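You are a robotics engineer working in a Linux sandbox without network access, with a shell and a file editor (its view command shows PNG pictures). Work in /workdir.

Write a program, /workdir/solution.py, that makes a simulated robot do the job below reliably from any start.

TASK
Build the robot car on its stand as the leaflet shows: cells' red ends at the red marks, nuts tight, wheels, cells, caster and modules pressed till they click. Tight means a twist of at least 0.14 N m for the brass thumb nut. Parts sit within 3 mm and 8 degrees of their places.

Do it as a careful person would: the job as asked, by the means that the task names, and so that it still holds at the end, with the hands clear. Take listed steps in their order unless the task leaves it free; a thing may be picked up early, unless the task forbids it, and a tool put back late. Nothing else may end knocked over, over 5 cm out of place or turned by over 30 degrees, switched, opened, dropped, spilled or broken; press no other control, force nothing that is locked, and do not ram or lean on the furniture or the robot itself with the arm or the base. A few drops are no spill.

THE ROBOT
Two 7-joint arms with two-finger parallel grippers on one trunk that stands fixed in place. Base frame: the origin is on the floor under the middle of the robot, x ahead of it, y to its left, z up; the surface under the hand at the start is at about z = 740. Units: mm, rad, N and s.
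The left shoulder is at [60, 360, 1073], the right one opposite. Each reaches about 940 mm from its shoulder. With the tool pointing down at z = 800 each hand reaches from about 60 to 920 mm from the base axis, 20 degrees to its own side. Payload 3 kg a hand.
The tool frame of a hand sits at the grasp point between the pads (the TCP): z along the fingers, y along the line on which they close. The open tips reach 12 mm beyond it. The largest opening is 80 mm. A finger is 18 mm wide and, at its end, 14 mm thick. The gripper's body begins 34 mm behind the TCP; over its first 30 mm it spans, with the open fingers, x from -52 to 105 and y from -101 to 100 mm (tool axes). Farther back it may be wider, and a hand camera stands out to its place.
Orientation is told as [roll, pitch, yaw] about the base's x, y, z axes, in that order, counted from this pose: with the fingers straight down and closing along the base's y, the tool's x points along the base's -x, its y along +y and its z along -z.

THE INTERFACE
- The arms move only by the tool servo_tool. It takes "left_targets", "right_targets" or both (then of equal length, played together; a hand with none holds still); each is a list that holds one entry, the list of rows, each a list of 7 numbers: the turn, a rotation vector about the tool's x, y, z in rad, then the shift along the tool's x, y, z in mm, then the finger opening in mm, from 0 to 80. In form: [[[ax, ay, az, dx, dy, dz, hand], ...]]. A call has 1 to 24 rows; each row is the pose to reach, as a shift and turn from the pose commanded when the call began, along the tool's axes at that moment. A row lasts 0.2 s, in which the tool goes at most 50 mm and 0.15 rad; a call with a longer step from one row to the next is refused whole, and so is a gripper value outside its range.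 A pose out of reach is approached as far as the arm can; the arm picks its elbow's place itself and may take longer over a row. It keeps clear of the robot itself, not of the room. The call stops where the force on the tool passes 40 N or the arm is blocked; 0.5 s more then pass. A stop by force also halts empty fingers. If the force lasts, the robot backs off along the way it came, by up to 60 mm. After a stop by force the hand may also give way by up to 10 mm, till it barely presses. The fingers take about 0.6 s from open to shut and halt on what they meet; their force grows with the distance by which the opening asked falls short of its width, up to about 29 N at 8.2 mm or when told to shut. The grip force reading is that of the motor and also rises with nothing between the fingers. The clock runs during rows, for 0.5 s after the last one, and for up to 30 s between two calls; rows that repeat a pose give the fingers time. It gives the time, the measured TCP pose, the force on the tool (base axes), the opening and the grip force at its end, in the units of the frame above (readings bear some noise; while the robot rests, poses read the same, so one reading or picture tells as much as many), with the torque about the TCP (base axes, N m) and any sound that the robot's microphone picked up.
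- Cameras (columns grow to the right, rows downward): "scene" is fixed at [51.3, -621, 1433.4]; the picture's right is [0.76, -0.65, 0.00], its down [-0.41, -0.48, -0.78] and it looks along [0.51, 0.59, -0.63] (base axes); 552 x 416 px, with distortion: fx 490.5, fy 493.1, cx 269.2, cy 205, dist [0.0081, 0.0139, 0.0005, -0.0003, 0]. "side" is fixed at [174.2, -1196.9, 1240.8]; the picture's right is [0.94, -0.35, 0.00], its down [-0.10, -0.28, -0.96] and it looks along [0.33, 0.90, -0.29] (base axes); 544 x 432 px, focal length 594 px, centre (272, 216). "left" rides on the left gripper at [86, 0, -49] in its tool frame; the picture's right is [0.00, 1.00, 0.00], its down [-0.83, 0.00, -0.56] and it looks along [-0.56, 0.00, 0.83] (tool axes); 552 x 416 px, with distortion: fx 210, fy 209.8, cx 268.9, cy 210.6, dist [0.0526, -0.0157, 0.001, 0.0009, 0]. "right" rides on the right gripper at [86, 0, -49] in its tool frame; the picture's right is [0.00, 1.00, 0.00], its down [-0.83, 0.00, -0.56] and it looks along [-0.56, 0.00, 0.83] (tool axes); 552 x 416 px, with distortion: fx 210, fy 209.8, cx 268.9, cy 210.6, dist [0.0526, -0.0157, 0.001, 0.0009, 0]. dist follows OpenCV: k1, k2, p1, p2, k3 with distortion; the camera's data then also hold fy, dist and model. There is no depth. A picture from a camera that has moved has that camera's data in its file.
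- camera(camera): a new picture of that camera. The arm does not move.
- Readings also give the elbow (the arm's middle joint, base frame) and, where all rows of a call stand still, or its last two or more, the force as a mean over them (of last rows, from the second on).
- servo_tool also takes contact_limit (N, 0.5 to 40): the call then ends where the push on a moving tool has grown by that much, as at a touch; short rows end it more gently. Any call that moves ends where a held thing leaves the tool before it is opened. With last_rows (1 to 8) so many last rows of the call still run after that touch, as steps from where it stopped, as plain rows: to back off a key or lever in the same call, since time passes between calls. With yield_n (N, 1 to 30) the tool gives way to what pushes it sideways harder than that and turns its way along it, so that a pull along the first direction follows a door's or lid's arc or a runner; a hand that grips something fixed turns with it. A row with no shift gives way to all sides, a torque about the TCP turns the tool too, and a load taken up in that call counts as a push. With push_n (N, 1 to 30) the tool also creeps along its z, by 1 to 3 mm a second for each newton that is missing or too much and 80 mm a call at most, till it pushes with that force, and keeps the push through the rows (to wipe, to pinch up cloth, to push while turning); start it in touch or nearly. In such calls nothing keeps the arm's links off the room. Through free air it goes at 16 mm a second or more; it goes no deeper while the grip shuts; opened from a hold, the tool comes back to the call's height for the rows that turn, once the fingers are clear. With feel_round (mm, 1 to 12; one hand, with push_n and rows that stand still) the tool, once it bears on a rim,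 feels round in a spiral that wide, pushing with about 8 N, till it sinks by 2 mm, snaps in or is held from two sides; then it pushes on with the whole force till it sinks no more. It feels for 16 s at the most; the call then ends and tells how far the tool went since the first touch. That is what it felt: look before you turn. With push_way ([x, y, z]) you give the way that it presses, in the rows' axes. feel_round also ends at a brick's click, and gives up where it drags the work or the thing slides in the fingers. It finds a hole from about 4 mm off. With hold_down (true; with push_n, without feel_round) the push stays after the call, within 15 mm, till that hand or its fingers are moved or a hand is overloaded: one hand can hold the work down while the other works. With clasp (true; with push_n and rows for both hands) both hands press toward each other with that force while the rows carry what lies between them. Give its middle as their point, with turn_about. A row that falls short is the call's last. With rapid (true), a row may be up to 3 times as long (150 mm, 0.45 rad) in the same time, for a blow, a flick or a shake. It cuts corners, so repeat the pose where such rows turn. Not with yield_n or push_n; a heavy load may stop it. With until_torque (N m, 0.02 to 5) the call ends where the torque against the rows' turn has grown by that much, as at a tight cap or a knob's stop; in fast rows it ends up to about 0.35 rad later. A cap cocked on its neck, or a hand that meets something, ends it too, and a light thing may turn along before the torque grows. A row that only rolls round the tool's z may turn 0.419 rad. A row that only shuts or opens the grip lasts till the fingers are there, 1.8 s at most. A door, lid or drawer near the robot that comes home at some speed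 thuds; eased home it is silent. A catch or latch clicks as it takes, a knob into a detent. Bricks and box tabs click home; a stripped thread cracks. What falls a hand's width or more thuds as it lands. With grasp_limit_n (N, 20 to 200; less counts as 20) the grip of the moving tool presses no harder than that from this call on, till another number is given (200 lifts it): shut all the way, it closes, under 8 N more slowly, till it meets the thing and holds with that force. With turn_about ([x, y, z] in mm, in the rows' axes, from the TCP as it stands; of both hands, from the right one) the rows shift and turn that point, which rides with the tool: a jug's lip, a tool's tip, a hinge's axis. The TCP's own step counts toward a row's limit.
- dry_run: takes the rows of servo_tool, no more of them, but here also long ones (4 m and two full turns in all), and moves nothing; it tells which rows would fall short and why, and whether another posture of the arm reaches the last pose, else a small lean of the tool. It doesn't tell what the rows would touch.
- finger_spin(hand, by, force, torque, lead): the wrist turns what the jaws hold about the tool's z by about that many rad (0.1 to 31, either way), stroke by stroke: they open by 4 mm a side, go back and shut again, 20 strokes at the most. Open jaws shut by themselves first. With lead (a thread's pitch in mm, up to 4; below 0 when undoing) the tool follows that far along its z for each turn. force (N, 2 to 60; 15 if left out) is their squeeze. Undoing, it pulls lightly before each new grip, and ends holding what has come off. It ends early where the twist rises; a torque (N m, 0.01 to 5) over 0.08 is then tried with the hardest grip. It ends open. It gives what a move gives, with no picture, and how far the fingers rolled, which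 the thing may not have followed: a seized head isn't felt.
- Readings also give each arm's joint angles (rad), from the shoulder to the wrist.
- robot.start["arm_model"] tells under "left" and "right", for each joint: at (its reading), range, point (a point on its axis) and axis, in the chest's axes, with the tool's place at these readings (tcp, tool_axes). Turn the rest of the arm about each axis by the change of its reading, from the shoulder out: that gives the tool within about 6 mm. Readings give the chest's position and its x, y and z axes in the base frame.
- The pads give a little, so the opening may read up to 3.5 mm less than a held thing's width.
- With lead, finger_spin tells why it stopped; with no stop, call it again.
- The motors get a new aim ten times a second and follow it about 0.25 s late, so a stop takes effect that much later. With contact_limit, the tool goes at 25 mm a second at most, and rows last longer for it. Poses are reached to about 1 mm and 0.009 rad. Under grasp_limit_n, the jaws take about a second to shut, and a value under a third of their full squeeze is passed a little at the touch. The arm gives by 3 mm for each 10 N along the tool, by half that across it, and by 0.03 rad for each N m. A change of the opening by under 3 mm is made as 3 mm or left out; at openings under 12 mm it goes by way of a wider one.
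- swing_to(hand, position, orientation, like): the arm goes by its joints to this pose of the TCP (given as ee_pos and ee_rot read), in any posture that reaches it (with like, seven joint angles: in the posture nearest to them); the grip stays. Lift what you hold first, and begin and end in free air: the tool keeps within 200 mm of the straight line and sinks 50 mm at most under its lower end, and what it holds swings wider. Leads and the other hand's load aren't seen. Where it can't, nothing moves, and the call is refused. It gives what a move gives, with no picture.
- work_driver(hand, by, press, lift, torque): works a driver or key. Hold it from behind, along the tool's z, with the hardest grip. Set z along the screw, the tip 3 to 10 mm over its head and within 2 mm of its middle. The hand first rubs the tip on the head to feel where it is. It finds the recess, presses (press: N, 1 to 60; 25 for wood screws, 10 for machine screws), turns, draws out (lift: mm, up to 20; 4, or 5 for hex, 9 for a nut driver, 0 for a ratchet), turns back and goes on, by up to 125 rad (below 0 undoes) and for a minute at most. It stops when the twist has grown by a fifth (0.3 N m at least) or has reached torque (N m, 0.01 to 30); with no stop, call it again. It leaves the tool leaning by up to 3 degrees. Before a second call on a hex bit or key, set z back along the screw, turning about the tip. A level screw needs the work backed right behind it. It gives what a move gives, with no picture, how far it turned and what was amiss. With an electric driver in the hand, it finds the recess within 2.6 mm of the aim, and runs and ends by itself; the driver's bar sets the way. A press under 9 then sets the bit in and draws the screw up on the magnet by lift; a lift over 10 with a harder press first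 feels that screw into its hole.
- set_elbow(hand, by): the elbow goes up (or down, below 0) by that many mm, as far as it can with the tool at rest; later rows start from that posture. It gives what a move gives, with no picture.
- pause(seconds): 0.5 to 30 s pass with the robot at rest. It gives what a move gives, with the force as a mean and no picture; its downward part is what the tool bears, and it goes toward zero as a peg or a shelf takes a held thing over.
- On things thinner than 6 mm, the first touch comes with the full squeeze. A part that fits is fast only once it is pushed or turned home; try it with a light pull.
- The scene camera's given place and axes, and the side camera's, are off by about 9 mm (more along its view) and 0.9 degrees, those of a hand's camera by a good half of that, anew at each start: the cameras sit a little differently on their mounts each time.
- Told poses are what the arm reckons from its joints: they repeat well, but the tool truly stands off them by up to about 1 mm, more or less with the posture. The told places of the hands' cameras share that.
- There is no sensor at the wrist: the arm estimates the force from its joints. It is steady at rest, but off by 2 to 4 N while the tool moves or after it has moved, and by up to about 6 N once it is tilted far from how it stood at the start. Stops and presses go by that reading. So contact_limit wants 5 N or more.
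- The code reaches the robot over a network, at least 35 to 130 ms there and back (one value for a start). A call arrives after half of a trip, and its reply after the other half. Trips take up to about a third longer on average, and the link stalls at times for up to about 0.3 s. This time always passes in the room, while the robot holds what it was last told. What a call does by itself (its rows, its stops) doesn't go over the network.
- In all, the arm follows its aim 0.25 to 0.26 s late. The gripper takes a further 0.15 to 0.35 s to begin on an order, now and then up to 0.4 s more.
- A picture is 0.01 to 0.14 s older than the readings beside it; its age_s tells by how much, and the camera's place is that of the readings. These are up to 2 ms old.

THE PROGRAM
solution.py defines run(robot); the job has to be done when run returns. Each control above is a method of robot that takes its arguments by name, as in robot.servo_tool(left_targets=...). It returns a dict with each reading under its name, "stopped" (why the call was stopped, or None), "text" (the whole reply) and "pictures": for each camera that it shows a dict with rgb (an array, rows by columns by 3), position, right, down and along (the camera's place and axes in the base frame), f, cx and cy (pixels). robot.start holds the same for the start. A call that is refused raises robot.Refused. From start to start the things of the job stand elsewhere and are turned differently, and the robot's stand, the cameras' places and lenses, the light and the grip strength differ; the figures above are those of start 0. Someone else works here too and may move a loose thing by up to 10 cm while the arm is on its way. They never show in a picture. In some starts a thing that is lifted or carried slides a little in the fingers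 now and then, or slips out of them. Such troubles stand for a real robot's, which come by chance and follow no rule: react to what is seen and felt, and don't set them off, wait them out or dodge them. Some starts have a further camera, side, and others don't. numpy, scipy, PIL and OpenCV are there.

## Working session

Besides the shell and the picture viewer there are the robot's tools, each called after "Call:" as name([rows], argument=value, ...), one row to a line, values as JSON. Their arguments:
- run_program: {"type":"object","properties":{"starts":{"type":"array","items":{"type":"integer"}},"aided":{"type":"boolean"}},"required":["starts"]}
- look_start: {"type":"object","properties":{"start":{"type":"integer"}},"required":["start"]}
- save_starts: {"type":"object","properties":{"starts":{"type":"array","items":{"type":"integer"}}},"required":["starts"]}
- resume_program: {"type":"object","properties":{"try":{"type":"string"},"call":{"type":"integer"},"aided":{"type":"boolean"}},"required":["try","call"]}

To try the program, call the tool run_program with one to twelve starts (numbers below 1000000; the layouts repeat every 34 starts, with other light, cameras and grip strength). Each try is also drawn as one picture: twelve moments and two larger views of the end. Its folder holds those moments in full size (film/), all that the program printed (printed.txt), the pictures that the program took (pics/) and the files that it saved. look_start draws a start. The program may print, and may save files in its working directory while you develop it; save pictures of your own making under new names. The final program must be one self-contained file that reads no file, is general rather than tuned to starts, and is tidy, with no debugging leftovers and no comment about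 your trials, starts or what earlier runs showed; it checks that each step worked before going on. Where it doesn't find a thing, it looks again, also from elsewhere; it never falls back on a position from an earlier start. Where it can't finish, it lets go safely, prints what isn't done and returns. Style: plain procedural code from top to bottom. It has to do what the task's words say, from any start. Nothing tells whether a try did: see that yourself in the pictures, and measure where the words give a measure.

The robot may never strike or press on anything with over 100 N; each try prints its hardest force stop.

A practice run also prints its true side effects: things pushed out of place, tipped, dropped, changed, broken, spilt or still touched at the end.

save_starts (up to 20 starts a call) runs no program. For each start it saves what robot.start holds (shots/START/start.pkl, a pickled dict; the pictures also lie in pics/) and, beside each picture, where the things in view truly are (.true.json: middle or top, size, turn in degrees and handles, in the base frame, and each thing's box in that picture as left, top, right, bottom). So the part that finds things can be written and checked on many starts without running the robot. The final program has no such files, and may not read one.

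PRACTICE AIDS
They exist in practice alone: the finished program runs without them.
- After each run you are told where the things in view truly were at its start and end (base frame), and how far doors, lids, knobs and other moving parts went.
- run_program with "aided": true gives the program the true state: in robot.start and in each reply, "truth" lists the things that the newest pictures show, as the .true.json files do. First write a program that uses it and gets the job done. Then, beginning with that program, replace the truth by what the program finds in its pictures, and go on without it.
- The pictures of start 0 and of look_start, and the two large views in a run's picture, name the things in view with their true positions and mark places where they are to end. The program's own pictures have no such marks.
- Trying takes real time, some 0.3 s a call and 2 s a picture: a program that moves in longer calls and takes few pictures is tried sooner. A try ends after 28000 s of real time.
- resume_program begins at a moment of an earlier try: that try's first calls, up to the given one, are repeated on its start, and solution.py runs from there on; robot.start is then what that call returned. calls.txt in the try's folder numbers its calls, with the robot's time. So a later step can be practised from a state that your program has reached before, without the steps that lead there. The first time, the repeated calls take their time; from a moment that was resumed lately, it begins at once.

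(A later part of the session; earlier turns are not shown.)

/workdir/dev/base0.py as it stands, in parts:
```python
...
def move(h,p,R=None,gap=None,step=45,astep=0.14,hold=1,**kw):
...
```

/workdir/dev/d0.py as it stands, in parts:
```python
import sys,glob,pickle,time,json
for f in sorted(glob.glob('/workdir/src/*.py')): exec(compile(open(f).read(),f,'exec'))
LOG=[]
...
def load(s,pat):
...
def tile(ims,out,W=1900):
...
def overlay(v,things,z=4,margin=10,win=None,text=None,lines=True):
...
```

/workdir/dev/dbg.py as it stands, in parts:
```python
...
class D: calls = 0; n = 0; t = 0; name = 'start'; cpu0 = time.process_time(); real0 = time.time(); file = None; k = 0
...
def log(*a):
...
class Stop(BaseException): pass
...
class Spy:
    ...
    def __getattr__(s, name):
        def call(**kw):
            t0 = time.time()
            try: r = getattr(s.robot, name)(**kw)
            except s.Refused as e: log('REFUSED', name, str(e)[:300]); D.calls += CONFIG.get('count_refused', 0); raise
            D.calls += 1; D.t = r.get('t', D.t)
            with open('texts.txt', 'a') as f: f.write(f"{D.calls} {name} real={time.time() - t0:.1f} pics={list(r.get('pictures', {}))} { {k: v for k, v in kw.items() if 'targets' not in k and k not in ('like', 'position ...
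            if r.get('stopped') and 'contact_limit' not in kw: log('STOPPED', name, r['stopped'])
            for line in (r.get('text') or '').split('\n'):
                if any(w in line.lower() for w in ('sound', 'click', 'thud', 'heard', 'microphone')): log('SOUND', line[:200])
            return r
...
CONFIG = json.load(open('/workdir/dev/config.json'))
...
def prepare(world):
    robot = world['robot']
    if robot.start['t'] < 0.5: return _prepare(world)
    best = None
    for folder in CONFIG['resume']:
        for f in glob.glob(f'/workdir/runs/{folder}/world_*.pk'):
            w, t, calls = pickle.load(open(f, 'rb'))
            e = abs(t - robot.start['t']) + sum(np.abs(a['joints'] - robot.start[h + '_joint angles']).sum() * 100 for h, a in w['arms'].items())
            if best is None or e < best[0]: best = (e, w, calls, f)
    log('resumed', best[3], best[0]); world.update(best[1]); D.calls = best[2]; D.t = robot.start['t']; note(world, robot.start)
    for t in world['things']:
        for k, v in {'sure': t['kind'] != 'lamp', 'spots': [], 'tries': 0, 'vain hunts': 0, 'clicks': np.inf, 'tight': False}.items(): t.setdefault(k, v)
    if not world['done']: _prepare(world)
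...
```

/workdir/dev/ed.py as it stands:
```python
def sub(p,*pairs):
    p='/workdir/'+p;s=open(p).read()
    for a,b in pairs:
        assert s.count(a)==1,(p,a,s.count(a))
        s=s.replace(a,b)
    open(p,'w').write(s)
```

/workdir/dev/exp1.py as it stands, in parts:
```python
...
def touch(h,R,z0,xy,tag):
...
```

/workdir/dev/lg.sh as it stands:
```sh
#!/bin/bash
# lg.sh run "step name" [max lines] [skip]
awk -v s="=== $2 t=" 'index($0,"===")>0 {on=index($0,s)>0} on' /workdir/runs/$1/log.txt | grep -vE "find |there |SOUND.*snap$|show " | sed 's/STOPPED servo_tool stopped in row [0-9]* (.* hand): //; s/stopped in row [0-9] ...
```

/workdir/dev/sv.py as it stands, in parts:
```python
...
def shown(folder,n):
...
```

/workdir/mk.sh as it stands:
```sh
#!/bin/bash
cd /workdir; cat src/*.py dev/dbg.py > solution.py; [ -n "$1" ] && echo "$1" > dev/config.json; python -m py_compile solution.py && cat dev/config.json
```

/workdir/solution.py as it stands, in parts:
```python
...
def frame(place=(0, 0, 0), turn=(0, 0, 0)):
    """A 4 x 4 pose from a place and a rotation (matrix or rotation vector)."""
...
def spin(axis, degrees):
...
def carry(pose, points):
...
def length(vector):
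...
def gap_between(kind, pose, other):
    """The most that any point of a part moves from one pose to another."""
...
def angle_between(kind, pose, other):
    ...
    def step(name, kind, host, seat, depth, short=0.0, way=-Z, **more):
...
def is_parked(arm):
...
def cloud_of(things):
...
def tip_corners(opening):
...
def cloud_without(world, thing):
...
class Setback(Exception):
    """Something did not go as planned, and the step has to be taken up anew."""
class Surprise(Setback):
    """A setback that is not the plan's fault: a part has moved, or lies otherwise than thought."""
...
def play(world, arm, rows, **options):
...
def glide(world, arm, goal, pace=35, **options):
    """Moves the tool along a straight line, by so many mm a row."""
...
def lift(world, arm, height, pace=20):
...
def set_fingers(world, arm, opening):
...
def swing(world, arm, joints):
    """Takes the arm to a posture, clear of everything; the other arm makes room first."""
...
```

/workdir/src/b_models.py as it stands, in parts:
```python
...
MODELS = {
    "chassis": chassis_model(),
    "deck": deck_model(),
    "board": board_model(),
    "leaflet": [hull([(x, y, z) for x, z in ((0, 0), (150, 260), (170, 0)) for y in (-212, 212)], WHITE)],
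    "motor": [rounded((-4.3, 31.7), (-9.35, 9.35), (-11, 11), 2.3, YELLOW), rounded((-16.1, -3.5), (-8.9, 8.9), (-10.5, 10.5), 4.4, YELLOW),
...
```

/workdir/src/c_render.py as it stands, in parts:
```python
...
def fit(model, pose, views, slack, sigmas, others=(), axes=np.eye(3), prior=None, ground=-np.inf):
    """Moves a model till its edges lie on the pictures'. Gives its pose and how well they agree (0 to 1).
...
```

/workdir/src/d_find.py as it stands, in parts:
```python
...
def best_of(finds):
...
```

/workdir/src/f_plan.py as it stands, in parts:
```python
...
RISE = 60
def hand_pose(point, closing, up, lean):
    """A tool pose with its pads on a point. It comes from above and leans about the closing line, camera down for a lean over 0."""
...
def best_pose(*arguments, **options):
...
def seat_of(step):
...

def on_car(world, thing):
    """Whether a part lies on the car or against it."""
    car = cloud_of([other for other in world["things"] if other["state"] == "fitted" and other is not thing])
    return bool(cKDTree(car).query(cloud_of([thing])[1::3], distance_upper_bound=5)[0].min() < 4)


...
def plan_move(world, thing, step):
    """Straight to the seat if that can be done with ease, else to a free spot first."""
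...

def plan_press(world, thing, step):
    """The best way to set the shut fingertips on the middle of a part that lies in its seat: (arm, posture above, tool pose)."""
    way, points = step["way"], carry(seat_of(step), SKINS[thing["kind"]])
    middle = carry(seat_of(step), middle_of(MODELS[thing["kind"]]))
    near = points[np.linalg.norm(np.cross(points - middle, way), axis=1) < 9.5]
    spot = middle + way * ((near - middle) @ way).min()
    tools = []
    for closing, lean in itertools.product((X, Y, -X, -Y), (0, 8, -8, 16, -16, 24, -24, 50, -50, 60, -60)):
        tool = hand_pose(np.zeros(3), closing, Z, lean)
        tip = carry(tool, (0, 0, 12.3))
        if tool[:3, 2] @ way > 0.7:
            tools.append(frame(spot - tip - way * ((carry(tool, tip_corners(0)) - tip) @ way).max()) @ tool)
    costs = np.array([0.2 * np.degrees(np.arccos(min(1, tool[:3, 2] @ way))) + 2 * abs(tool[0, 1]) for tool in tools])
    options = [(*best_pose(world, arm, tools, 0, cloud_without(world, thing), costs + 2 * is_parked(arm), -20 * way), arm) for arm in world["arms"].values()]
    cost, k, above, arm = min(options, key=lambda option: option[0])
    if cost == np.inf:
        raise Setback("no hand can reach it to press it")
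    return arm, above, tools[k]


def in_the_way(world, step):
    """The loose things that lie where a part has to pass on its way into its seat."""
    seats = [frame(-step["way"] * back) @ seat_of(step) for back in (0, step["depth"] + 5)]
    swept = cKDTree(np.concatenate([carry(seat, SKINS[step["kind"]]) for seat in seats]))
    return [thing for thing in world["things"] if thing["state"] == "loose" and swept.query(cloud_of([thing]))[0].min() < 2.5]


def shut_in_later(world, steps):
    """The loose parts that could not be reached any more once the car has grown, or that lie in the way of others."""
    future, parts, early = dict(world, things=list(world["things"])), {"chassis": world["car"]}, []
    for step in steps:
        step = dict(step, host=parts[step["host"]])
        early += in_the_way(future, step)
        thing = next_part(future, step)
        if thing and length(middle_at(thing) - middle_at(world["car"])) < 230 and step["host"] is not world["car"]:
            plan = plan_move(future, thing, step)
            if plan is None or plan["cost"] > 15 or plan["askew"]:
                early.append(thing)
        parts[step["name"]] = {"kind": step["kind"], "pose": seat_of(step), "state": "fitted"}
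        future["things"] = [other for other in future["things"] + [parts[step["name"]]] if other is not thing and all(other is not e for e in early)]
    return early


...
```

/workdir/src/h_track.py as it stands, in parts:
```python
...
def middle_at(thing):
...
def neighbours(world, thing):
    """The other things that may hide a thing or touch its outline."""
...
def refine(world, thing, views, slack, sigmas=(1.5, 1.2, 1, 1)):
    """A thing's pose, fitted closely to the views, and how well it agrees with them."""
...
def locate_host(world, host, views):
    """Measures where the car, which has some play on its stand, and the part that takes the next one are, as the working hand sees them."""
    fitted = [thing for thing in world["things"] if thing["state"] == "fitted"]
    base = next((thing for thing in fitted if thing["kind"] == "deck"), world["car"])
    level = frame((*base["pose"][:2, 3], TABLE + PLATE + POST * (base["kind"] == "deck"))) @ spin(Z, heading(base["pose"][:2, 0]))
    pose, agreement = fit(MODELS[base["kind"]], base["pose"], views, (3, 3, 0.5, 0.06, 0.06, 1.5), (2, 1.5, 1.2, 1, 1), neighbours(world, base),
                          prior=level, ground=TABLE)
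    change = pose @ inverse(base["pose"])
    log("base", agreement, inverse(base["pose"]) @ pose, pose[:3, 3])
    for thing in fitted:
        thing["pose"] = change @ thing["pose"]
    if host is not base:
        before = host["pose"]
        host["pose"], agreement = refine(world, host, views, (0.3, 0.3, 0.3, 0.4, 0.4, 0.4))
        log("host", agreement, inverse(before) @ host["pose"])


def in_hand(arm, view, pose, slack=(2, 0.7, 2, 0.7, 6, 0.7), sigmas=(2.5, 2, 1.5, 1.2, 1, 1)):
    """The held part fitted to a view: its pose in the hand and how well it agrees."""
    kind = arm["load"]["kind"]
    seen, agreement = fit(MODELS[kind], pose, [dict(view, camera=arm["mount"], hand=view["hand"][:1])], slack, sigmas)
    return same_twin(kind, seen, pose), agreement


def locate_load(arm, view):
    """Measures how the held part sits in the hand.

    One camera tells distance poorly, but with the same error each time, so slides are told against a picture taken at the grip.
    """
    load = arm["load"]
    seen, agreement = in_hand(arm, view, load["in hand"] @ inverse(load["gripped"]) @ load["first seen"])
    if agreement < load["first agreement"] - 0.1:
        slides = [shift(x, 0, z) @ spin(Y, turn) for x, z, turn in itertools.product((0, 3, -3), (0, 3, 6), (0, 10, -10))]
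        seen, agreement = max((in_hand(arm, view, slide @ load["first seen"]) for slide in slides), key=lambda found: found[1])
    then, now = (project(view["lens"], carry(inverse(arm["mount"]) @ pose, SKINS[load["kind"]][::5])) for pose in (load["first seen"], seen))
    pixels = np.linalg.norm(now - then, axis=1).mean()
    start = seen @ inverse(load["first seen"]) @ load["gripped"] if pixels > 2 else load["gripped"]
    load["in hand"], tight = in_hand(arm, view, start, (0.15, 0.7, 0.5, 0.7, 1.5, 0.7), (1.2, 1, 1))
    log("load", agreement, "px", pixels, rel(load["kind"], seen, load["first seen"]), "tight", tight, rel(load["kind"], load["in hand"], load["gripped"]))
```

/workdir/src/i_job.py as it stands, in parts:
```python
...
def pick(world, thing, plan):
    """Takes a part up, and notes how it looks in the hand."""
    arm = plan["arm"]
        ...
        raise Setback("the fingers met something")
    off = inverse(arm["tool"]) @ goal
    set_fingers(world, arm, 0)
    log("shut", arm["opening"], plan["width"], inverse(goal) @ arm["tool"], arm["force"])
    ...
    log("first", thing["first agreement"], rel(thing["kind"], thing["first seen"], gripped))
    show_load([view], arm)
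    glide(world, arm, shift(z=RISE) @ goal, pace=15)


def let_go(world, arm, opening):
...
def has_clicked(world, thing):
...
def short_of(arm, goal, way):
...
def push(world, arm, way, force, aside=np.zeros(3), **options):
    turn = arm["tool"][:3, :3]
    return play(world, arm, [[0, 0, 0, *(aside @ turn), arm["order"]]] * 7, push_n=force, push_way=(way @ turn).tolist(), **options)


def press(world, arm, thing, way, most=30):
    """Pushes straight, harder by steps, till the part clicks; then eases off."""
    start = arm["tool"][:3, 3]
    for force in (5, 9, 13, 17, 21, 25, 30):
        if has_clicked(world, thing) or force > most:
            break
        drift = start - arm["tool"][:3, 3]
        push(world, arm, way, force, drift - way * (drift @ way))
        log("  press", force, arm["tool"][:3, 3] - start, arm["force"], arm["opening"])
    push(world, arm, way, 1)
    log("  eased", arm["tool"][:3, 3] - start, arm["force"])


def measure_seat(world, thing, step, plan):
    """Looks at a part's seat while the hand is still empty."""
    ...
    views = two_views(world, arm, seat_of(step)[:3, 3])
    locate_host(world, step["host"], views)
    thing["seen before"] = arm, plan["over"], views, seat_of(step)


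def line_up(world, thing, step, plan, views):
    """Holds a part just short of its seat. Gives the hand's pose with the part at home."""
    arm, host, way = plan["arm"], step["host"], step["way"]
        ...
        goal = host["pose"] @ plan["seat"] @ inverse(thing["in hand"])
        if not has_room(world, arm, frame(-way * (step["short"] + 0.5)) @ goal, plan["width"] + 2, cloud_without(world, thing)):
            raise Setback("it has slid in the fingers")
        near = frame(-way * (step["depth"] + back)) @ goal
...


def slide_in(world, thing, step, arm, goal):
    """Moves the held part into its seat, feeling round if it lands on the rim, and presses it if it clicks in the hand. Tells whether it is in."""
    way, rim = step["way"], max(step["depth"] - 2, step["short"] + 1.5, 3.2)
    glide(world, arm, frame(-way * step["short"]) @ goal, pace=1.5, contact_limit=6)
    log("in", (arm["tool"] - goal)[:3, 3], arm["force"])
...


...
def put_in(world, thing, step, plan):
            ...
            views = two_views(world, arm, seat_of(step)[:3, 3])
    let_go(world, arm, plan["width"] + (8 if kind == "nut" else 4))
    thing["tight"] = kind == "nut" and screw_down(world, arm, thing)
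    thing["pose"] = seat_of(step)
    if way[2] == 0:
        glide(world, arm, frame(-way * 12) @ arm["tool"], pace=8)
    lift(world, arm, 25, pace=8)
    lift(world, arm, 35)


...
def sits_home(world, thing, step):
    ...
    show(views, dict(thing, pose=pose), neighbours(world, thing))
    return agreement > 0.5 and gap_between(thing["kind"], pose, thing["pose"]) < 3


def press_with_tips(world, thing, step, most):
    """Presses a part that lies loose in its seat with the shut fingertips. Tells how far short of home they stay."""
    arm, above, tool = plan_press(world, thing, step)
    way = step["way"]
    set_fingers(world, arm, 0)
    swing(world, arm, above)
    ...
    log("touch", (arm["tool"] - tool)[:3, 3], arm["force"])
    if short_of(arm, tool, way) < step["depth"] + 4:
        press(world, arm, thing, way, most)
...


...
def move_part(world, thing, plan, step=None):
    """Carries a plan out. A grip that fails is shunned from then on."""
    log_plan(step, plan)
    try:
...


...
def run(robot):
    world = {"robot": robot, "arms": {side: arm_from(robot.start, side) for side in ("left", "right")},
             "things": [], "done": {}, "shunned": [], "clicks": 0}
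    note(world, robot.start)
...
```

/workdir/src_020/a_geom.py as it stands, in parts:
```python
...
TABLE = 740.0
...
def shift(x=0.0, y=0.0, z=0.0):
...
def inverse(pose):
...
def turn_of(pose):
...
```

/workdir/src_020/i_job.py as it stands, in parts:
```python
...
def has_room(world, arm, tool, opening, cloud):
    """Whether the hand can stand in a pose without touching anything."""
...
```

```bash
cd /workdir; export OMP_NUM_THREADS=1 OPENBLAS_NUM_THREADS=1; python - <<'E'
import sys;sys.path.insert(0,'dev')
from ed import sub
sub('src/i_job.py',
('''    return play(world, arm, [[0, 0, 0, *(aside @ turn), arm["order"]]] * 7, push_n=force, push_way=(way @ turn).tolist(), **options)
''','''    rows = [[0, 0, 0, *(min(k / 3, 1) * aside @ turn), arm["order"]] for k in range(1, 8)]
    return play(world, arm, rows, push_n=force, push_way=(way @ turn).tolist(), **options)
'''),
('''    """Pushes straight, harder by steps, till the part clicks; then eases off."""
    start = arm["tool"][:3, 3]
''','''    """Pushes harder by steps till the part clicks, making up for the arm's give to the side; then eases off."""
    start, aside = arm["tool"][:3, 3], np.zeros(3)
'''),
('''        drift = start - arm["tool"][:3, 3]
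        push(world, arm, way, force, drift - way * (drift @ way))
''','''        drift = start - arm["tool"][:3, 3]
        more = np.clip(aside + drift - way * (drift @ way), -2, 2) - aside
        push(world, arm, way, force, more)
        aside += more
'''),
('''    push(world, arm, way, 1)
''','''    push(world, arm, way, 1, -0.7 * aside)
'''),
('''    way, rim = step["way"], max(step["depth"] - 2, step["short"] + 1.5, 3.2)
''','''    way, rim = step["way"], step["short"] + 2.5 if thing["kind"] == "motor" else max(step["depth"] - 2, step["short"] + 1.5, 3.2)
'''),
('''    let_go(world, arm, plan["width"] + (8 if kind == "nut" else 4))
''','''    wider = (8,) if kind == "nut" else (20, 14, 8)
    cloud = cloud_without(world, thing)
    let_go(world, arm, plan["width"] + next((more for more in wider if has_room(world, arm, arm["tool"], plan["width"] + more + 2, cloud)), wider[-1] if kind == "nut" else 4))
'''),
('''        glide(world, arm, frame(-way * 12) @ arm["tool"], pace=8)
''','''        glide(world, arm, frame(-way * (step["depth"] + 10)) @ arm["tool"], pace=8)
'''),
('''    return agreement > 0.5 and gap_between(thing["kind"], pose, thing["pose"]) < 3
''','''    return agreement > 0.58 and (pose - thing["pose"])[2, 3] < 1.4 and gap_between(thing["kind"], pose, thing["pose"]) < 3
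'''))
sub('src/i_job.py',('''    wider = (8,) if kind == "nut" else (20, 14, 8)
    cloud = cloud_without(world, thing)
    let_go(world, arm, plan["width"] + next((more for more in wider if has_room(world, arm, arm["tool"], plan["width"] + more + 2, cloud)), wider[-1] if kind == "nut" else 4))
''','''    cloud = cloud_without(world, thing)
    free = [more for more in (8, 14, 20) if has_room(world, arm, arm["tool"], plan["width"] + more + 2, cloud)]
    let_go(world, arm, plan["width"] + (8 if kind == "nut" else max(free, default=4)))
'''))
sub('dev/dbg.py',('''            t0 = time.time()
''','''            t0 = time.time()
            if t0 - D.real0 > CONFIG.get('real', 3900): log('REAL TIME CUT'); raise Stop()
'''))
E
./mk.sh '{"final_look":1}'; python dev/lint.py solution.py; dev/lg.sh 021_start34 sonar 70 | grep -v press
```

```text
{"final_look":1}
undefined set()
unused {'_locate_host'}
shadow search {'floor_at'}
1072 === sonar t=1838 cpu=145 real=2556
1072 PLAN set left  lean 30>-57 w 44.9 cost 5 (413.7 -119.9 748.3) (413.3 -76.0 740.3)
1080 found [0.3 -0.4 -1.1 | -0.1 0 -0.1]
1082 hover [0.3 -0.3 -1.1 | -0.1 -0.3 0.0]
1084 down [-0.2 0.2 0.3 | 0.1 0 -0.1] (-0.9 -1.0 2.2)
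1085 shut 44.40 44.90 [0.2 0.4 0 | -0.1 -0.2 0.0] (-0.6 -0.8 0.3)
1087 first 0.71 [-1.0 -0.1 0.8 | 0.2 0.6 -0.2]
1092 load 0.65 px 0.44 [-0.1 -0.1 0 | -0.4 0.9 -0.1] tight 0.66 [0 -0.2 0.1 | -0.3 1.6 -0.3]
1094 set (0 -0.7 0.1) (0.9 -0.7 2.3)
1098 laid [413.9 -76.4 740 | 0 0 -149.9]
1098 rests [412.0 -74.4 740 | 0 0 -150.3] loose True
1098 PLAN fit left  lean 0>0 w 44.9 cost 1 (412.0 -74.4 740.0) (597.3 -18.4 822.4)
1105 base 0.80 [0 0.4 -1.1 | 0 0.1 0.5] (676.0 -19.7 788.7)
1105 host 0.77 [-0.5 -0.2 0.8 | 0.2 0.1 0.1]
1112 found [1.4 2.2 0.6 | -0.9 -0.1 2.7]
1114 hover [1.8 1.8 0.8 | -1.7 -0.6 3.0]
1116 down [-0.3 0 0.7 | 0.1 0 0.2] (-4.6 -2.0 4.4)
1117 shut 44.40 44.90 [-0.3 0 0.6 | 0.1 0 0.2] (-4.6 -1.9 4.4)
1119 first 0.83 [-1.2 -0.6 0.9 | 0.2 4.0 0.1]
1123 load 0.81 px 0.57 [-0.7 0 0.2 | -0.1 1.1 0.3] tight 0.56 [-0.1 -0.7 0.1 | -0.4 3.3 0.4]
1125 load 0.79 px 0.22 [-0.5 0 0.3 | 0 0.3 0.5] tight 0.73 [0 -0.6 0.2 | -0.1 2.0 0]
1125 base 0.80 [0.1 0.1 1.1 | 0 0.1 0.1] (676.1 -19.6 789.8)
1125 host 0.77 [-0.1 0.1 0.4 | 0.1 0.1 0]
1128 aim [-0.8 0.2 -0.7 | 0.1 0 0.1] (-2.4 -0.2 1.3)
1129 in (-1.0 -0.4 4.8) (-2.6 -1.0 3.2)
1130 feel (3.3 0.1 1.8) (-3.9 -0.5 8.8)
1138   eased (-5.4 1.3 -0.8) (0.8 -1.2 3.1)
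1139 feel (6.3 0.7 -4.4) (-3.7 -0.3 5.5)
1147   eased (-2.8 0.3 1.0) (-4.0 -1.9 1.6)
1155 load 0.64 px 9.11 [4.7 -0.3 2.8 | -1.3 29.6 0] tight 0.63 [4.1 -0.8 2.8 | -1.5 30.4 -0.6]
1155 base 0.78 [-0.4 0.4 0.4 | 0 -0.1 0.6] (675.7 -19.1 790.2)
1155 host 0.76 [0.2 0.2 0.4 | 0.2 0.1 -0.2]
1157 aim [-0.3 0.2 0 | 0.2 0.1 0.2] (-2.5 -1.1 2.0)
1158 in (0.2 -0.3 0.0) (-4.0 0.1 2.5)
1166   eased (-3.2 0.6 -19.6) (-2.6 -0.3 1.8)
1167 feel (-5.6 4.2 -21.8) (-2.8 -4.1 11.4)
1175   eased (-5.1 -1.3 1.7) (-2.7 -0.8 1.0)
1176 SETBACK it would not go in
1182 set (-0.6 -0.1 -0.4) (-3.1 0.1 4.9)
1186 laid [401.6 -83.5 740.3 | -40.3 -7.6 -141.8]
1186 rests [437.2 -74.3 746.0 | 121.0 15.6 -118.0] loose False
1193 closely (8.1)
```

```bash
cd /workdir; export OMP_NUM_THREADS=1 OPENBLAS_NUM_THREADS=1; python - <<'E'
import sys;sys.path.insert(0,'dev')
from ed import sub
sub('src/i_job.py',
('''        if has_clicked(world, thing) or force > most:
            break
        drift = start - arm["tool"][:3, 3]
''','''        drift = start - arm["tool"][:3, 3]
        if has_clicked(world, thing) or force > most or drift @ way < -12:
            break
'''),
('''        if not has_room(world, arm, frame(-way * (step["short"] + 0.5)) @ goal, plan["width"] + 2, cloud_without(world, thing)):
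            raise''','''        room = has_room(world, arm, frame(-way * (step["short"] + 0.5)) @ goal, plan["width"] + 2, cloud_without(world, thing))
        if not room or angle_between(thing["kind"], thing["in hand"], thing["gripped"]) > 22:
            raise'''))
E
cat > dev/final.py <<'E'
import ast,glob,re,sys
s=''.join(open(f).read() for f in sorted(glob.glob('/workdir/src/*.py')))
drop=set()
for n in ast.walk(ast.parse(s)):
    if isinstance(n,ast.Expr) and isinstance(n.value,ast.Call) and getattr(n.value.func,'id','') in('log','show','show_load','log_plan'):
        drop|=set(range(n.lineno,n.end_lineno+1))
s=''.join(l for k,l in enumerate(s.splitlines(True),1) if k not in drop and '# DEV' not in l)
L=s.splitlines(True)
for n in ast.walk(ast.parse(s)):
    if isinstance(n,ast.ExceptHandler) and n.name and not any(isinstance(m,ast.Name) and m.id==n.name for m in ast.walk(n)):
        L[n.lineno-1]=L[n.lineno-1].replace(' as '+n.name,'')
s=''.join(L)
for f in ast.walk(ast.parse(s)):
    if isinstance(f,ast.FunctionDef):
        st={m.id for m in ast.walk(f) if isinstance(m,ast.Name) and isinstance(m.ctx,ast.Store)}|{a.arg for a in f.args.args}
        ld={m.id for m in ast.walk(f) if isinstance(m,ast.Name) and isinstance(m.ctx,ast.Load)}
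        if st-ld-{'_'}: print('unused in',f.name,st-ld-{'_'})
out=sys.argv[1] if len(sys.argv)>1 else '/workdir/solution.py'
open(out,'w').write(s);print(len(s.splitlines()),'lines; longest',max(map(len,s.splitlines())))
E
python dev/final.py /tmp/final.py; python dev/lint.py /tmp/final.py; head -12 src/a_geom.py
```

```text
unused in locate_host {'agreement', 'before'}
unused in locate_load {'tight'}
2340 lines; longest 162
undefined set()
unused {'run'}
shadow search {'floor_at'}
unused local locate_host {'agreement', 'before'}
unused local locate_load {'tight'}
import functools
import itertools

import cv2
import numpy as np
from scipy.linalg import block_diag
from scipy.spatial import ConvexHull, cKDTree
from scipy.spatial.transform import Rotation

TABLE = 740.0
X, Y, Z = np.eye(3)
```

```bash
cd /workdir/dev; export OMP_NUM_THREADS=1 OPENBLAS_NUM_THREADS=1; grep -E "^(406|457) show" ../runs/021_start4[16]/log.txt; cat > t48.py <<'E'
from sv import *
ims=[]
for folder,n in (('021_start41',int(sys.argv[1])),('021_start46',int(sys.argv[2]))):
    vs,items,name=shown(folder,n)
    k=[i for i,(kk,_) in enumerate(items) if kk=='chassis'][0];P=items[k][1];others=[(MODELS[kk],p) for i,(kk,p) in enumerate(items) if i!=k]
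    print(name,P[:3,3]);best=[]
    for x,y in itertools.product((0,5,-5),(0,5,-5)):
        p,a=fit(MODELS['chassis'],shift(x,y)@P,vs[:2],(5,5,4,3,3,4),(3,2.5,2,1.5,1.2,1,1),others,ground=TABLE);best.append((a,p));print(round(a,2),(p-P)[:3,3],np.degrees(turn_of(p@inverse(P))))
    ims+=[overlay(vs[0],[(MODELS['chassis'],p)],2,10) for p in (P,best_of(best)[1])]
tile(ims,'s',1700)
E
python t48.py $(grep -E "^406 show" ../runs/021_start41/log.txt | head -1 | cut -d' ' -f3) $(grep -E "^457 show" ../runs/021_start46/log.txt | head -1 | cut -d' ' -f3)
```

```text
../runs/021_start41/log.txt:406 show 40
../runs/021_start41/log.txt:406 show 41
../runs/021_start46/log.txt:457 show 46
../runs/021_start46/log.txt:457 show 47
right wheel [673.52  31.85 765.61]
0.58 [ 1.65 -0.04  2.55] [-2.33  0.41  0.21]
0.35 [0.73 3.45 1.18] [-2.29 -0.72  0.65]
0.32 [ 0.57 -3.96  0.16] [ 1.1   1.44 -0.92]
0.47 [4.52 0.05 2.38] [-2.25  0.23  0.22]
0.28 [4.88 3.89 0.91] [-1.89  1.31  0.85]
0.28 [ 5.91 -2.97  4.27] [ 3.28 -0.77 -0.14]
0.41 [-1.43  0.14  3.14] [-0.06  0.33  0.14]
0.34 [-2.77  3.7   0.79] [-0.92  0.43  1.03]
0.37 [-1.9  -3.79  3.  ] [ 2.16  0.22 -0.72]
left wheel [675.42 -20.25 766.63]
0.59 [0.97 2.17 1.96] [-1.78 -0.38  0.66]
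0.63 [1.   2.41 2.31] [-1.55 -0.7   0.86]
0.42 [1.13 0.13 1.93] [-0.74 -0.27 -0.44]
0.3 [3.36 1.28 3.07] [-0.07  0.27 -0.52]
0.44 [2.83 3.75 3.62] [-1.41 -0.07 -0.1 ]
0.3 [ 3.31 -1.78 -0.22] [ 0.84  2.31 -1.01]
0.33 [-0.05  1.85  4.28] [ 0.67 -1.28  1.03]
0.3 [-1.61  5.27  4.66] [-2.27 -1.29  1.03]
0.36 [-1.27  0.2   4.81] [ 0.76 -2.22  0.13]
```

View /workdir/v/s.png

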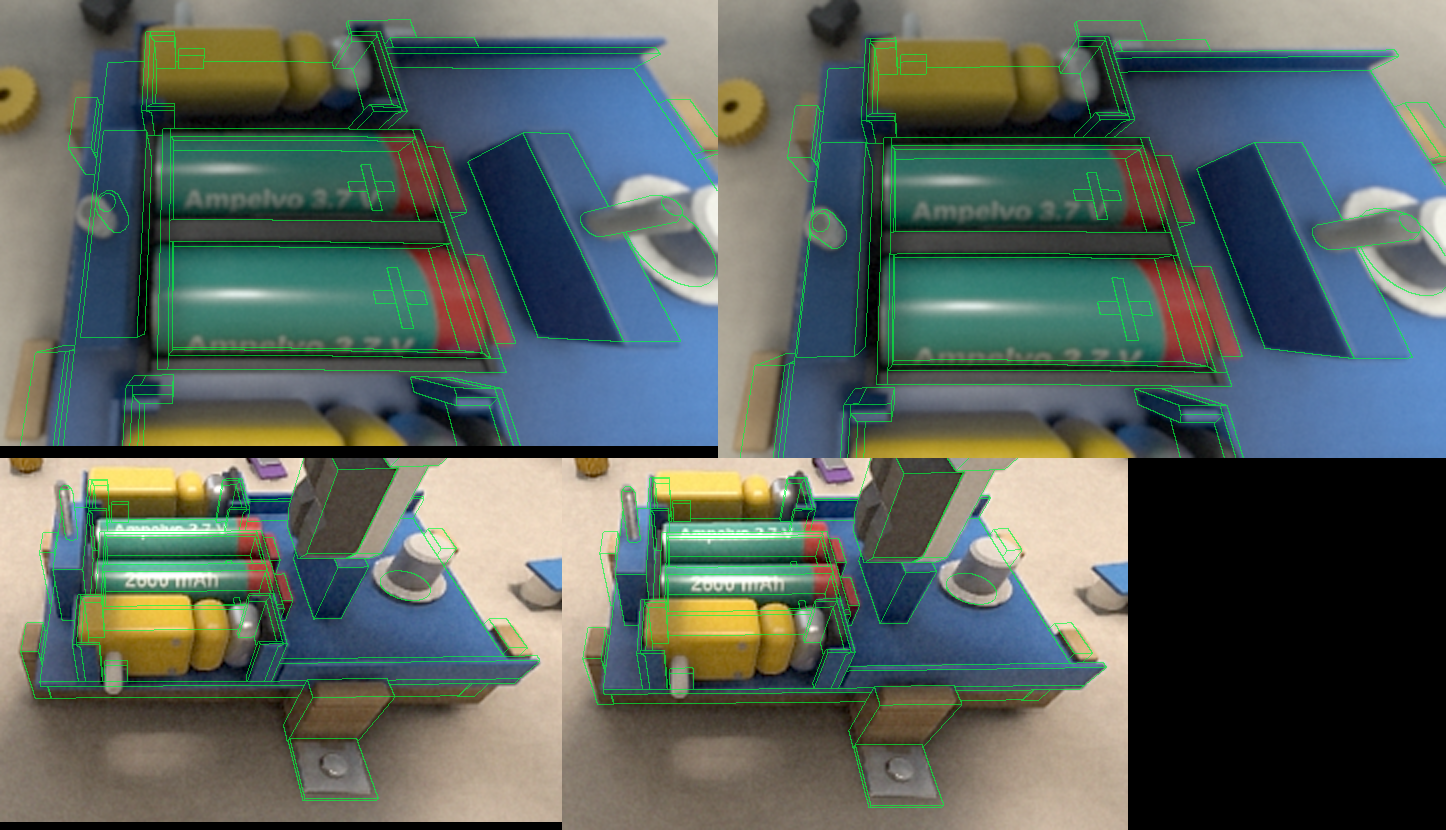

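```bash
cd /workdir; awk '$1>=325 && $1<=460' runs/021_start46/log.txt | grep -vE "find |there |show |found|hover|down|shut|first" | cut -c1-140; grep -E "^(38[0-9]|39[0-9]) " runs/021_start46/texts.txt | python -c "
import sys,re
for l in sys.stdin:
    print(l.split()[0],l.split()[1],*re.findall(r'(?:left|right)_(?:ee_pos|force|finger_gap): [^\\\\]*',l)[3:6])" | head -12
```

```text
334 base 0.75 [0.5 0.2 0.6 | 0.1 -0.1 0.2] (675.7 -18.4 766.9)
334 check 0.79 [0.0 0.1 -1.0 | -0.9 -2.5 0.2] 2.53
334 DONE left motor
334 === right motor t=478 cpu=68 real=677
334 PLAN fit right  lean -0>-0 w 19 cost 7 (660.4 -238.0 751.0) (688.2 -57.6 778.1)
343 base 0.77 [-0.1 -0.2 -0.1 | -0.1 0.2 -0.1] (675.5 -18.7 766.8)
361 load 0.80 px 0.28 [0.5 -0.1 -0.3 | 0.0 0.3 -0.0] tight 0.80 [0.0 -0.2 -0.1 | 0.3 -0.3 -0.2]
363 load 0.78 px 0.41 [0.3 -0.0 0.0 | -0.0 -0.5 0.1] tight 0.79 [0.0 -0.1 0.0 | 0.2 -0.9 -0.2]
363 base 0.77 [-0.0 0.0 -0.1 | -0.0 -0.0 -0.0] (675.5 -18.6 766.7)
365 aim [0.3 -0.1 -0.2 | 0.2 -0.3 -0.2] (0.5 -0.9 -1.8)
366 in (0.0 -0.0 3.8) (-0.7 0.0 -0.6)
376 base 0.76 [0.0 0.1 -0.1 | -0.0 -0.0 0.2] (675.5 -18.6 766.6)
376 check 0.74 [0.5 0.2 0.2 | 0.7 1.4 0.7] 1.24
376 DONE right motor
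376 === left wheel t=534 cpu=74 real=734
376 PLAN set right  lean 27>-63 w 57.7 cost 3 (704.2 -108.3 740.0) (391.5 -199.9 769.0)
396 load 0.84 px 1.14 [-0.1 -0.0 -0.5 | -0.4 -0.4 0.2] tight 0.84 [-0.0 0.0 -0.2 | 0.0 -1.1 -0.0]
398 set (0.3 -0.1 -0.4) (1.9 -1.6 -1.3)
402 laid [391.8 -200.0 769.0 | 52.5 90.7 90.7]
402 rests [390.7 -198.6 769.0 | 52.0 90.6 89.9] loose True
402 PLAN set left  lean 27>-63 w 57.7 cost 3 (725.2 402.8 740.0) (435.2 105.0 769.0)
424 load 0.83 px 0.49 [0.4 -0.2 -0.1 | 0.0 0.2 -0.0] tight 0.53 [-0.0 -0.1 -0.6 | 0.1 0.7 -0.1]
426 set (-0.4 -0.5 -0.2) (-1.7 0.8 0.9)
430 laid [434.8 104.6 769.0 | 69.5 69.0 69.1]
430 rests [434.9 102.9 768.9 | 70.3 68.5 69.9] loose True
430 PLAN fit left  lean -0>0 w 57.7 cost 2 (434.9 102.9 768.9) (708.3 36.0 777.6)
437 base 0.38 [-0.5 -1.5 -0.6 | -0.3 -0.1 0.5] (675.1 -20.1 765.9)
437 host 0.40 [0.4 0.9 0.3 | -0.5 -0.1 0.0]
454 load 0.78 px 0.31 [0.1 0.0 -0.1 | 0.0 -0.6 -0.0] tight 0.76 [-0.0 -0.1 -0.5 | -0.0 -0.0 0.0]
457 load 0.78 px 0.26 [0.3 -0.0 -0.1 | 0.0 -0.4 0.1] tight 0.77 [-0.0 -0.2 -0.5 | -0.0 0.1 0.1]
457 base 0.36 [0.3 -0.1 0.7 | 0.0 0.0 0.1] (675.4 -20.3 766.6)
457 host 0.52 [-0.1 1.8 0.9 | -0.6 0.3 0.4]
460 aim [-0.1 0.5 -0.5 | 0.4 0.2 -0.2] (0.9 0.3 -0.5)
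380 servo_tool right_ee_pos: [744.9, -40.1, 824.8] right_force: [-1.4, 0.1, -0.2] right_finger_gap: 79.9
381 camera
382 servo_tool right_ee_pos: [704.9, -109.9, 815.7] right_force: [-1.5, 0.7, -1.6] right_finger_gap: 79.9
383 servo_tool right_ee_pos: [704.0, -109.2, 776.7] right_force: [-1.2, -0.5, 0.4] right_finger_gap: 65.9
384 camera
385 servo_tool right_ee_pos: [704.8, -108.2, 771.8] right_force: [-1.4, 0.6, 0.2] right_finger_gap: 65.9
386 servo_tool right_ee_pos: [704.3, -109.2, 755.0] right_force: [0.0, -0.2, 1.4] right_finger_gap: 65.9
387 servo_tool right_ee_pos: [704.1, -109.0, 755.0] right_force: [-0.1, 0.3, 0.7] right_finger_gap: 56.9
388 servo_tool right_ee_pos: [704.6, -109.0, 758.7] right_force: [-0.5, 1.9, -0.8] right_finger_gap: 56.9
389 camera
390 servo_tool right_ee_pos: [704.0, -108.4, 814.7] right_force: [-0.8, 0.3, -2.0] right_finger_gap: 56.9
391 swing_to right_ee_pos: [704.8, -108.7, 879.5] right_force: [-0.1, -0.1, -0.8] right_finger_gap: 56.9
```

```bash
cd /workdir; awk '$1>=296 && $1<=386' runs/021_start41/log.txt | grep -E "PLAN|base|===|SET" | cut -c1-140; grep -E "^(34[3-7]|35[3-9]|36[0-3]) " runs/021_start41/texts.txt | python -c "
import sys,re
for l in sys.stdin:
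    a=re.findall(r'(?:left|right)_(?:ee_pos|force|finger_gap): ([^\\\\]*)',l)
    print(l.split()[0],l.split()[1],*a)"
```

```text
305 PLAN fit left  lean -0>0 w 57.7 cost 2 (391.9 -141.7 769.0) (708.1 85.9 777.7)
313 base 0.69 [-0.4 -0.4 -0.7 | -0.0 0.1 -0.1] (675.0 30.9 765.8)
334 base 0.70 [0.1 0.0 0.1 | 0.0 0.0 0.0] (675.1 30.9 765.9)
347 === right wheel t=543 cpu=73 real=754
347 PLAN set left  lean 27>-63 w 57.7 cost 3 (537.8 523.2 740.0) (405.2 165.0 769.0)
375 PLAN fit left  lean 0>0 w 57.7 cost 3 (404.6 164.1 769.0) (708.8 -23.1 777.1)
385 base 0.27 [-0.3 0.6 0.8 | 0.0 0.0 0.8] (674.8 31.6 766.7)
343 servo_tool [707.3, 96.2, 781.7] [10.1, 1.9, -1.2] 56.9 [330.2, -330.3, 1079.7] [-1.6, -0.1, -1.0] 80.1
344 servo_tool [707.6, 96.3, 781.7] [-0.6, -1.7, 0.4] 61.9 [330.0, -330.4, 1079.7] [-1.7, -0.2, -0.9] 80.1
345 servo_tool [704.3, 104.8, 781.8] [4.2, -3.8, 1.1] 62.4 [330.0, -330.5, 1079.7] [-1.7, -0.2, -1.1] 80.1
346 servo_tool [703.6, 105.8, 805.4] [2.1, -2.4, -1.4] 62.4 [330.0, -330.4, 1079.7] [-1.7, -0.4, -1.0] 80.1
347 servo_tool [702.8, 105.6, 840.8] [0.3, -3.2, 1.2] 61.9 [330.0, -330.4, 1079.7] [-1.7, -0.2, -1.2] 80.1
353 servo_tool [607.3, 561.8, 825.4] [0.3, -2.0, -1.8] 80.1 [330.0, -330.4, 1079.6] [-2.0, -0.6, -0.7] 80.1
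354 camera
355 servo_tool [537.7, 522.0, 815.0] [-1.6, -1.5, -0.6] 80.1 [330.0, -330.5, 1079.6] [-2.2, -0.7, -0.7] 80.1
356 servo_tool [538.3, 521.3, 776.6] [-1.0, -1.5, 3.4] 66.0 [330.0, -330.4, 1079.6] [-2.3, -0.7, -0.6] 80.1
357 camera
358 servo_tool [539.9, 521.4, 771.6] [0.3, -0.6, 2.0] 66.0 [329.9, -330.4, 1079.6] [-2.4, -0.7, -0.6] 80.1
359 servo_tool [538.7, 521.8, 755.4] [1.2, -1.7, 2.0] 66.0 [329.9, -330.4, 1079.7] [-2.1, -0.1, -0.6] 80.1
360 servo_tool [539.2, 521.4, 755.4] [1.2, -1.9, 2.3] 56.9 [330.0, -330.4, 1079.6] [-2.0, -0.4, -0.7] 80.1
361 servo_tool [539.4, 521.3, 758.7] [1.1, -2.6, 0.2] 56.9 [330.0, -330.4, 1079.6] [-1.9, -0.3, -0.8] 80.1
362 camera
363 servo_tool [538.6, 521.4, 815.5] [1.8, -1.8, 0.7] 56.9 [330.0, -330.4, 1079.6] [-2.1, -0.3, -0.7] 80.1
```

```bash
cd /workdir; export OMP_NUM_THREADS=1 OPENBLAS_NUM_THREADS=1; python - <<'E'
import sys;sys.path.insert(0,'dev')
from ed import sub
s=open('src/f_plan.py').read()
old=s[s.index('def plan_press('):s.index('def in_the_way(')]
sub('src/f_plan.py',(old,'''def plan_press(world, points, middle, way, cloud):
    """The best way to set the shut fingertips on some points, in line with their middle: (arm, posture above, tool pose)."""
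    near = points[np.linalg.norm(np.cross(points - middle, way), axis=1) < 9.5]
    spot = middle + way * ((near - middle) @ way).min()
    tools = []
    for closing, lean in itertools.product((X, Y, -X, -Y), (0, 8, -8, 16, -16, 24, -24, 50, -50, 60, -60)):
        tool = hand_pose(np.zeros(3), closing, Z, lean)
        tip = carry(tool, (0, 0, 12.3))
        if tool[:3, 2] @ way > 0.7:
            tools.append(frame(spot - tip - way * ((carry(tool, tip_corners(0)) - tip) @ way).max()) @ tool)
    costs = np.array([0.2 * np.degrees(np.arccos(min(1, tool[:3, 2] @ way))) + 2 * abs(tool[0, 1]) for tool in tools])
    options = [(*best_pose(world, arm, tools, 0, cloud, costs + 2 * is_parked(arm), -20 * way), arm) for arm in world["arms"].values()]
    cost, k, above, arm = min(options, key=lambda option: option[0])
    if cost == np.inf:
        raise Setback("no hand can reach it to press it")
    return arm, above, tools[k]


def way_out(world, thing):
    """The shortest level shift that takes a part on the table out from under the car."""
    points, car = cloud_of([thing])[1::2], car_cloud(world)
    above = cKDTree(car[car[:, 2] > TABLE + 8, :2])
    shifts = [far * spin(Z, turn)[:3, 0] for far in (0, 4, 8, 13, 20, 30) for turn in range(0, 360, 90)] * int(points[:, 2].min() < TABLE + 3)
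    return next((move for move in shifts if above.query(points[:, :2] + move[:2], distance_upper_bound=4)[0].min() > 3.5), 0 * Z)


'''),
('''def on_car(world, thing):
    """Whether a part lies on the car or against it."""
    car = cloud_of([other for other in world["things"] if other["state"] == "fitted" and other is not thing])
    return bool(cKDTree(car).query(''','''def car_cloud(world):
    return cloud_of([thing for thing in world["things"] if thing["state"] == "fitted"])


def on_car(world, thing):
    """Whether a part lies on the car or against it."""
    return bool(cKDTree(car_cloud(world)).query('''),
('''and step["host"] is not world["car"]:
            plan = plan_move(future, thing, step)
            if plan is None or plan["cost"] > 15 or plan["askew"]:
''','''and step["host"] is not world["car"]:
            plan = plan_move(future, thing, step)
            if plan is None or plan["cost"] > 15 or plan["askew"] or way_out(future, thing).any():
'''))
s=open('src/i_job.py').read()
old=s[s.index('def press_with_tips('):s.index('    if short_of(arm, tool, way) < step["depth"] + 4:')]
sub('src/i_job.py',(old,'''def press_with_tips(world, thing, step, most):
    """Presses a part that lies loose in its seat with the shut fingertips. Tells how far short of home they stay."""
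    way, home = step["way"], dict(thing, pose=seat_of(step))
    arm, tool = touch(world, cloud_of([home]), middle_at(home), way, cloud_without(world, thing))
'''),
('''def measure_seat(''','''def touch(world, points, middle, way, cloud):
    """Sets the shut fingertips on something. Gives the arm and the pose in which they were to meet it."""
    arm, above, tool = plan_press(world, points, middle, way, cloud)
    set_fingers(world, arm, 0)
    swing(world, arm, above)
    glide(world, arm, frame(20 * (Z - way)) @ tool)
    glide(world, arm, frame(-20 * way) @ tool, pace=5, contact_limit=10)
    glide(world, arm, tool, pace=2, contact_limit=6)
    log("touch", (arm["tool"] - tool)[:3, 3], arm["force"])
    return arm, tool


def reseat_car(world):
    """Nudges the car back between the posts of its stand when it has come to sit on one."""
    car, cloud = world["car"]["pose"], cloud_without(world, None)
    points = car_cloud(world)
    top = points[np.linalg.norm((points - car[:3, 3])[:, :2], axis=1) < 22, 2].max()
    arm, tool = touch(world, np.array([(*car[:2, 3], top + 2)]), car[:3, 3], -Z, cloud)
    downhill = car[:3, 2] * (1, 1, 0) / length(car[:2, 2])
    for force, along in ((12, 0), (12, 3), (12, 3), (1, -1.5)):
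        push(world, arm, -Z, force, along * downhill)
        log("  nudge", (arm["tool"] - tool)[:3, 3], arm["force"])
    lift(world, arm, RISE, pace=8)


def measure_seat('''),
('''    locate_host(world, step["host"], views)
    thing["seen before"] = arm''','''    locate_host(world, step["host"], views)
    if length(world["car"]["pose"][:2, 2]) > 0.015 and world["nudges"] < 4:
        world["nudges"] += 1
        reseat_car(world)
        raise Surprise("the car sat askew on its stand")
    thing["seen before"] = arm'''),
('''"shunned": [], "clicks": 0}''','''"shunned": [], "clicks": 0, "nudges": 0}'''),
('''    off = inverse(arm["tool"]) @ goal
''','''    off, out = inverse(arm["tool"]) @ goal, way_out(world, thing)
'''),
('''    glide(world, arm, shift(z=RISE) @ goal, pace=15)
''','''    if out.any() and has_room(world, arm, frame(out) @ arm["tool"], arm["opening"], cloud_without(world, thing)):
        goal = frame(out) @ goal
        glide(world, arm, shift(z=4) @ goal, pace=4)
    glide(world, arm, shift(z=RISE) @ goal, pace=15)
'''))
s=open('src/h_track.py').read()
old=s[s.index('    pose, agreement = fit(MODELS[base["kind"]], base["pose"], views'):s.index('def in_hand(')]
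sub('src/h_track.py',(old,'''    model, others = MODELS[base["kind"]], neighbours(world, base)
    pose, agreement = fit(model, base["pose"], views, (3, 3, 0.5, 0.06, 0.06, 1.5), (2, 1.5, 1.2, 1, 1), others, prior=level, ground=TABLE)
    if agreement < 0.5:
        starts = [shift(x, y, 2) @ level for x, y in itertools.product((0, 3, -3), repeat=2)]
        askew = [fit(model, start, views, (5, 5, 4, 3, 3, 4), (3, 2.5, 2, 1.5, 1.2, 1, 1), others, ground=TABLE)[::-1] for start in starts]
        log("ASKEW?", agreement, best_of(askew)[0])
        pose = best_of([(agreement + 0.12, pose)] + askew)[1]
    change = pose @ inverse(base["pose"])
    log("base", agreement, inverse(base["pose"]) @ pose, pose[:3, 3])
    for thing in fitted:
        thing["pose"] = change @ thing["pose"]
    if host is not base:
        host["pose"] = refine(world, host, views, (0.3, 0.3, 0.3, 0.4, 0.4, 0.4))[0]


'''),
('''    load["in hand"], tight = in_hand(arm, view, start, (0.15, 0.7, 0.5, 0.7, 1.5, 0.7), (1.2, 1, 1))
''','''    load["in hand"] = in_hand(arm, view, start, (0.15, 0.7, 0.5, 0.7, 1.5, 0.7), (1.2, 1, 1))[0]
'''),('"tight", tight, rel','"tight", rel'))
sub('dev/dbg.py',("    for t in world['things']:\n        for k, v","    world.setdefault('nudges', 0)\n    for t in world['things']:\n        for k, v"))
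E
./mk.sh '{"final_look":1}'; python dev/lint.py solution.py; grep "===" runs/021_start46/log.txt | head -9;  grep "===" runs/021_start41/log.txt | sed -n 7,9p
```

```text
{"final_look":1}
undefined set()
unused {'_locate_host'}
shadow search {'floor_at'}
31 === prepare t=37 cpu=25 real=133
31 === caster t=37 cpu=28 real=147
94 === left cell t=150 cpu=36 real=283
248 === right cell t=355 cpu=55 real=527
294 === left motor t=429 cpu=63 real=615
334 === right motor t=478 cpu=68 real=677
376 === left wheel t=534 cpu=74 real=734
470 === right wheel t=662 cpu=85 real=882
516 === deck t=726 cpu=90 real=968
279 === left wheel t=441 cpu=59 real=630
347 === right wheel t=543 cpu=73 real=754
1165 === end t=2134 cpu=184 real=3078
```

```bash
cd /workdir; ./mk.sh '{"final_look":1,"resume":["021_start41"],"until":"deck"}'
```

```text
{"final_look":1,"resume":["021_start41"],"until":"deck"}
```

Call:
resume_program(try="021_start41", call=347)

```text
start 41: the program ran to its end; ended at 702 s after 92 calls; force stops 0; side effects: none; picture: runs/022_start41/film.png
truly, at the start (base frame, mm): gear motor middle [644.0, 439.0, 751.0], turned -14.0 degrees; gear motor middle [602.0, -66.0, 751.0], turned -16.0 degrees; upper deck middle [666.0, 243.0, 762.0], turned -95.0 degrees; lithium cell middle [598.0, 358.0, 756.0], turned 39.0 degrees; lithium cell middle [456.0, 338.0, 749.0], turned 127.0 degrees; ball caster middle [710.0, 349.0, 760.0], turned -61.0 degrees; car wheel middle [540.0, 523.0, 750.0], turned -133.0 degrees; car wheel middle [689.0, -130.0, 750.0], turned -71.0 degrees; brass thumb nut middle [772.0, -11.0, 747.0], turned -119.0 degrees; brass thumb nut middle [800.0, -180.0, 747.0], turned -169.0 degrees; car controller middle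 [553.0, -256.0, 747.0], turned -47.0 degrees; steering servo middle [443.0, 5.0, 747.0], turned 175.0 degrees; headlamp middle [506.0, -371.0, 746.0], turned -150.0 degrees; headlamp middle [626.0, -295.0, 746.0], turned 104.0 degrees; car buzzer middle [743.0, -56.0, 747.0], turned -121.0 degrees; radio module middle [855.0, -282.0, 744.0], turned 65.0 degrees
truly, at the end (base frame, mm): gear motor middle [688.0, 79.0, 779.0], turned 2.0 degrees; gear motor middle [691.0, -14.0, 784.0], turned 2.0 degrees; upper deck middle [666.0, 243.0, 762.0], turned -95.0 degrees; lithium cell middle [684.0, 45.0, 779.0], turned -89.0 degrees; lithium cell middle [685.0, 20.0, 780.0], turned -88.0 degrees; ball caster middle [590.0, 29.0, 769.0], turned -117.0 degrees; car wheel middle [713.0, -31.0, 784.0], turned 4.0 degrees; car wheel middle [708.0, 98.0, 777.0], turned -9.0 degrees; brass thumb nut middle [772.0, -11.0, 747.0], turned -119.0 degrees; brass thumb nut middle [800.0, -180.0, 747.0], turned -169.0 degrees; car controller middle [553.0, -256.0, 747.0], turned -47.0 degrees; steering servo middle [443.0, 5.0, 747.0], turned 175.0 degrees; headlamp middle [506.0, -371.0, 746.0], turned -150.0 degrees; headlamp middle [626.0, -295.0, 746.0], turned 104.0 degrees; car buzzer middle [800.0, -62.0, 747.0], turned 14.0 degrees; radio module middle [855.0, -282.0, 744.0], turned 65.0 degrees
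```

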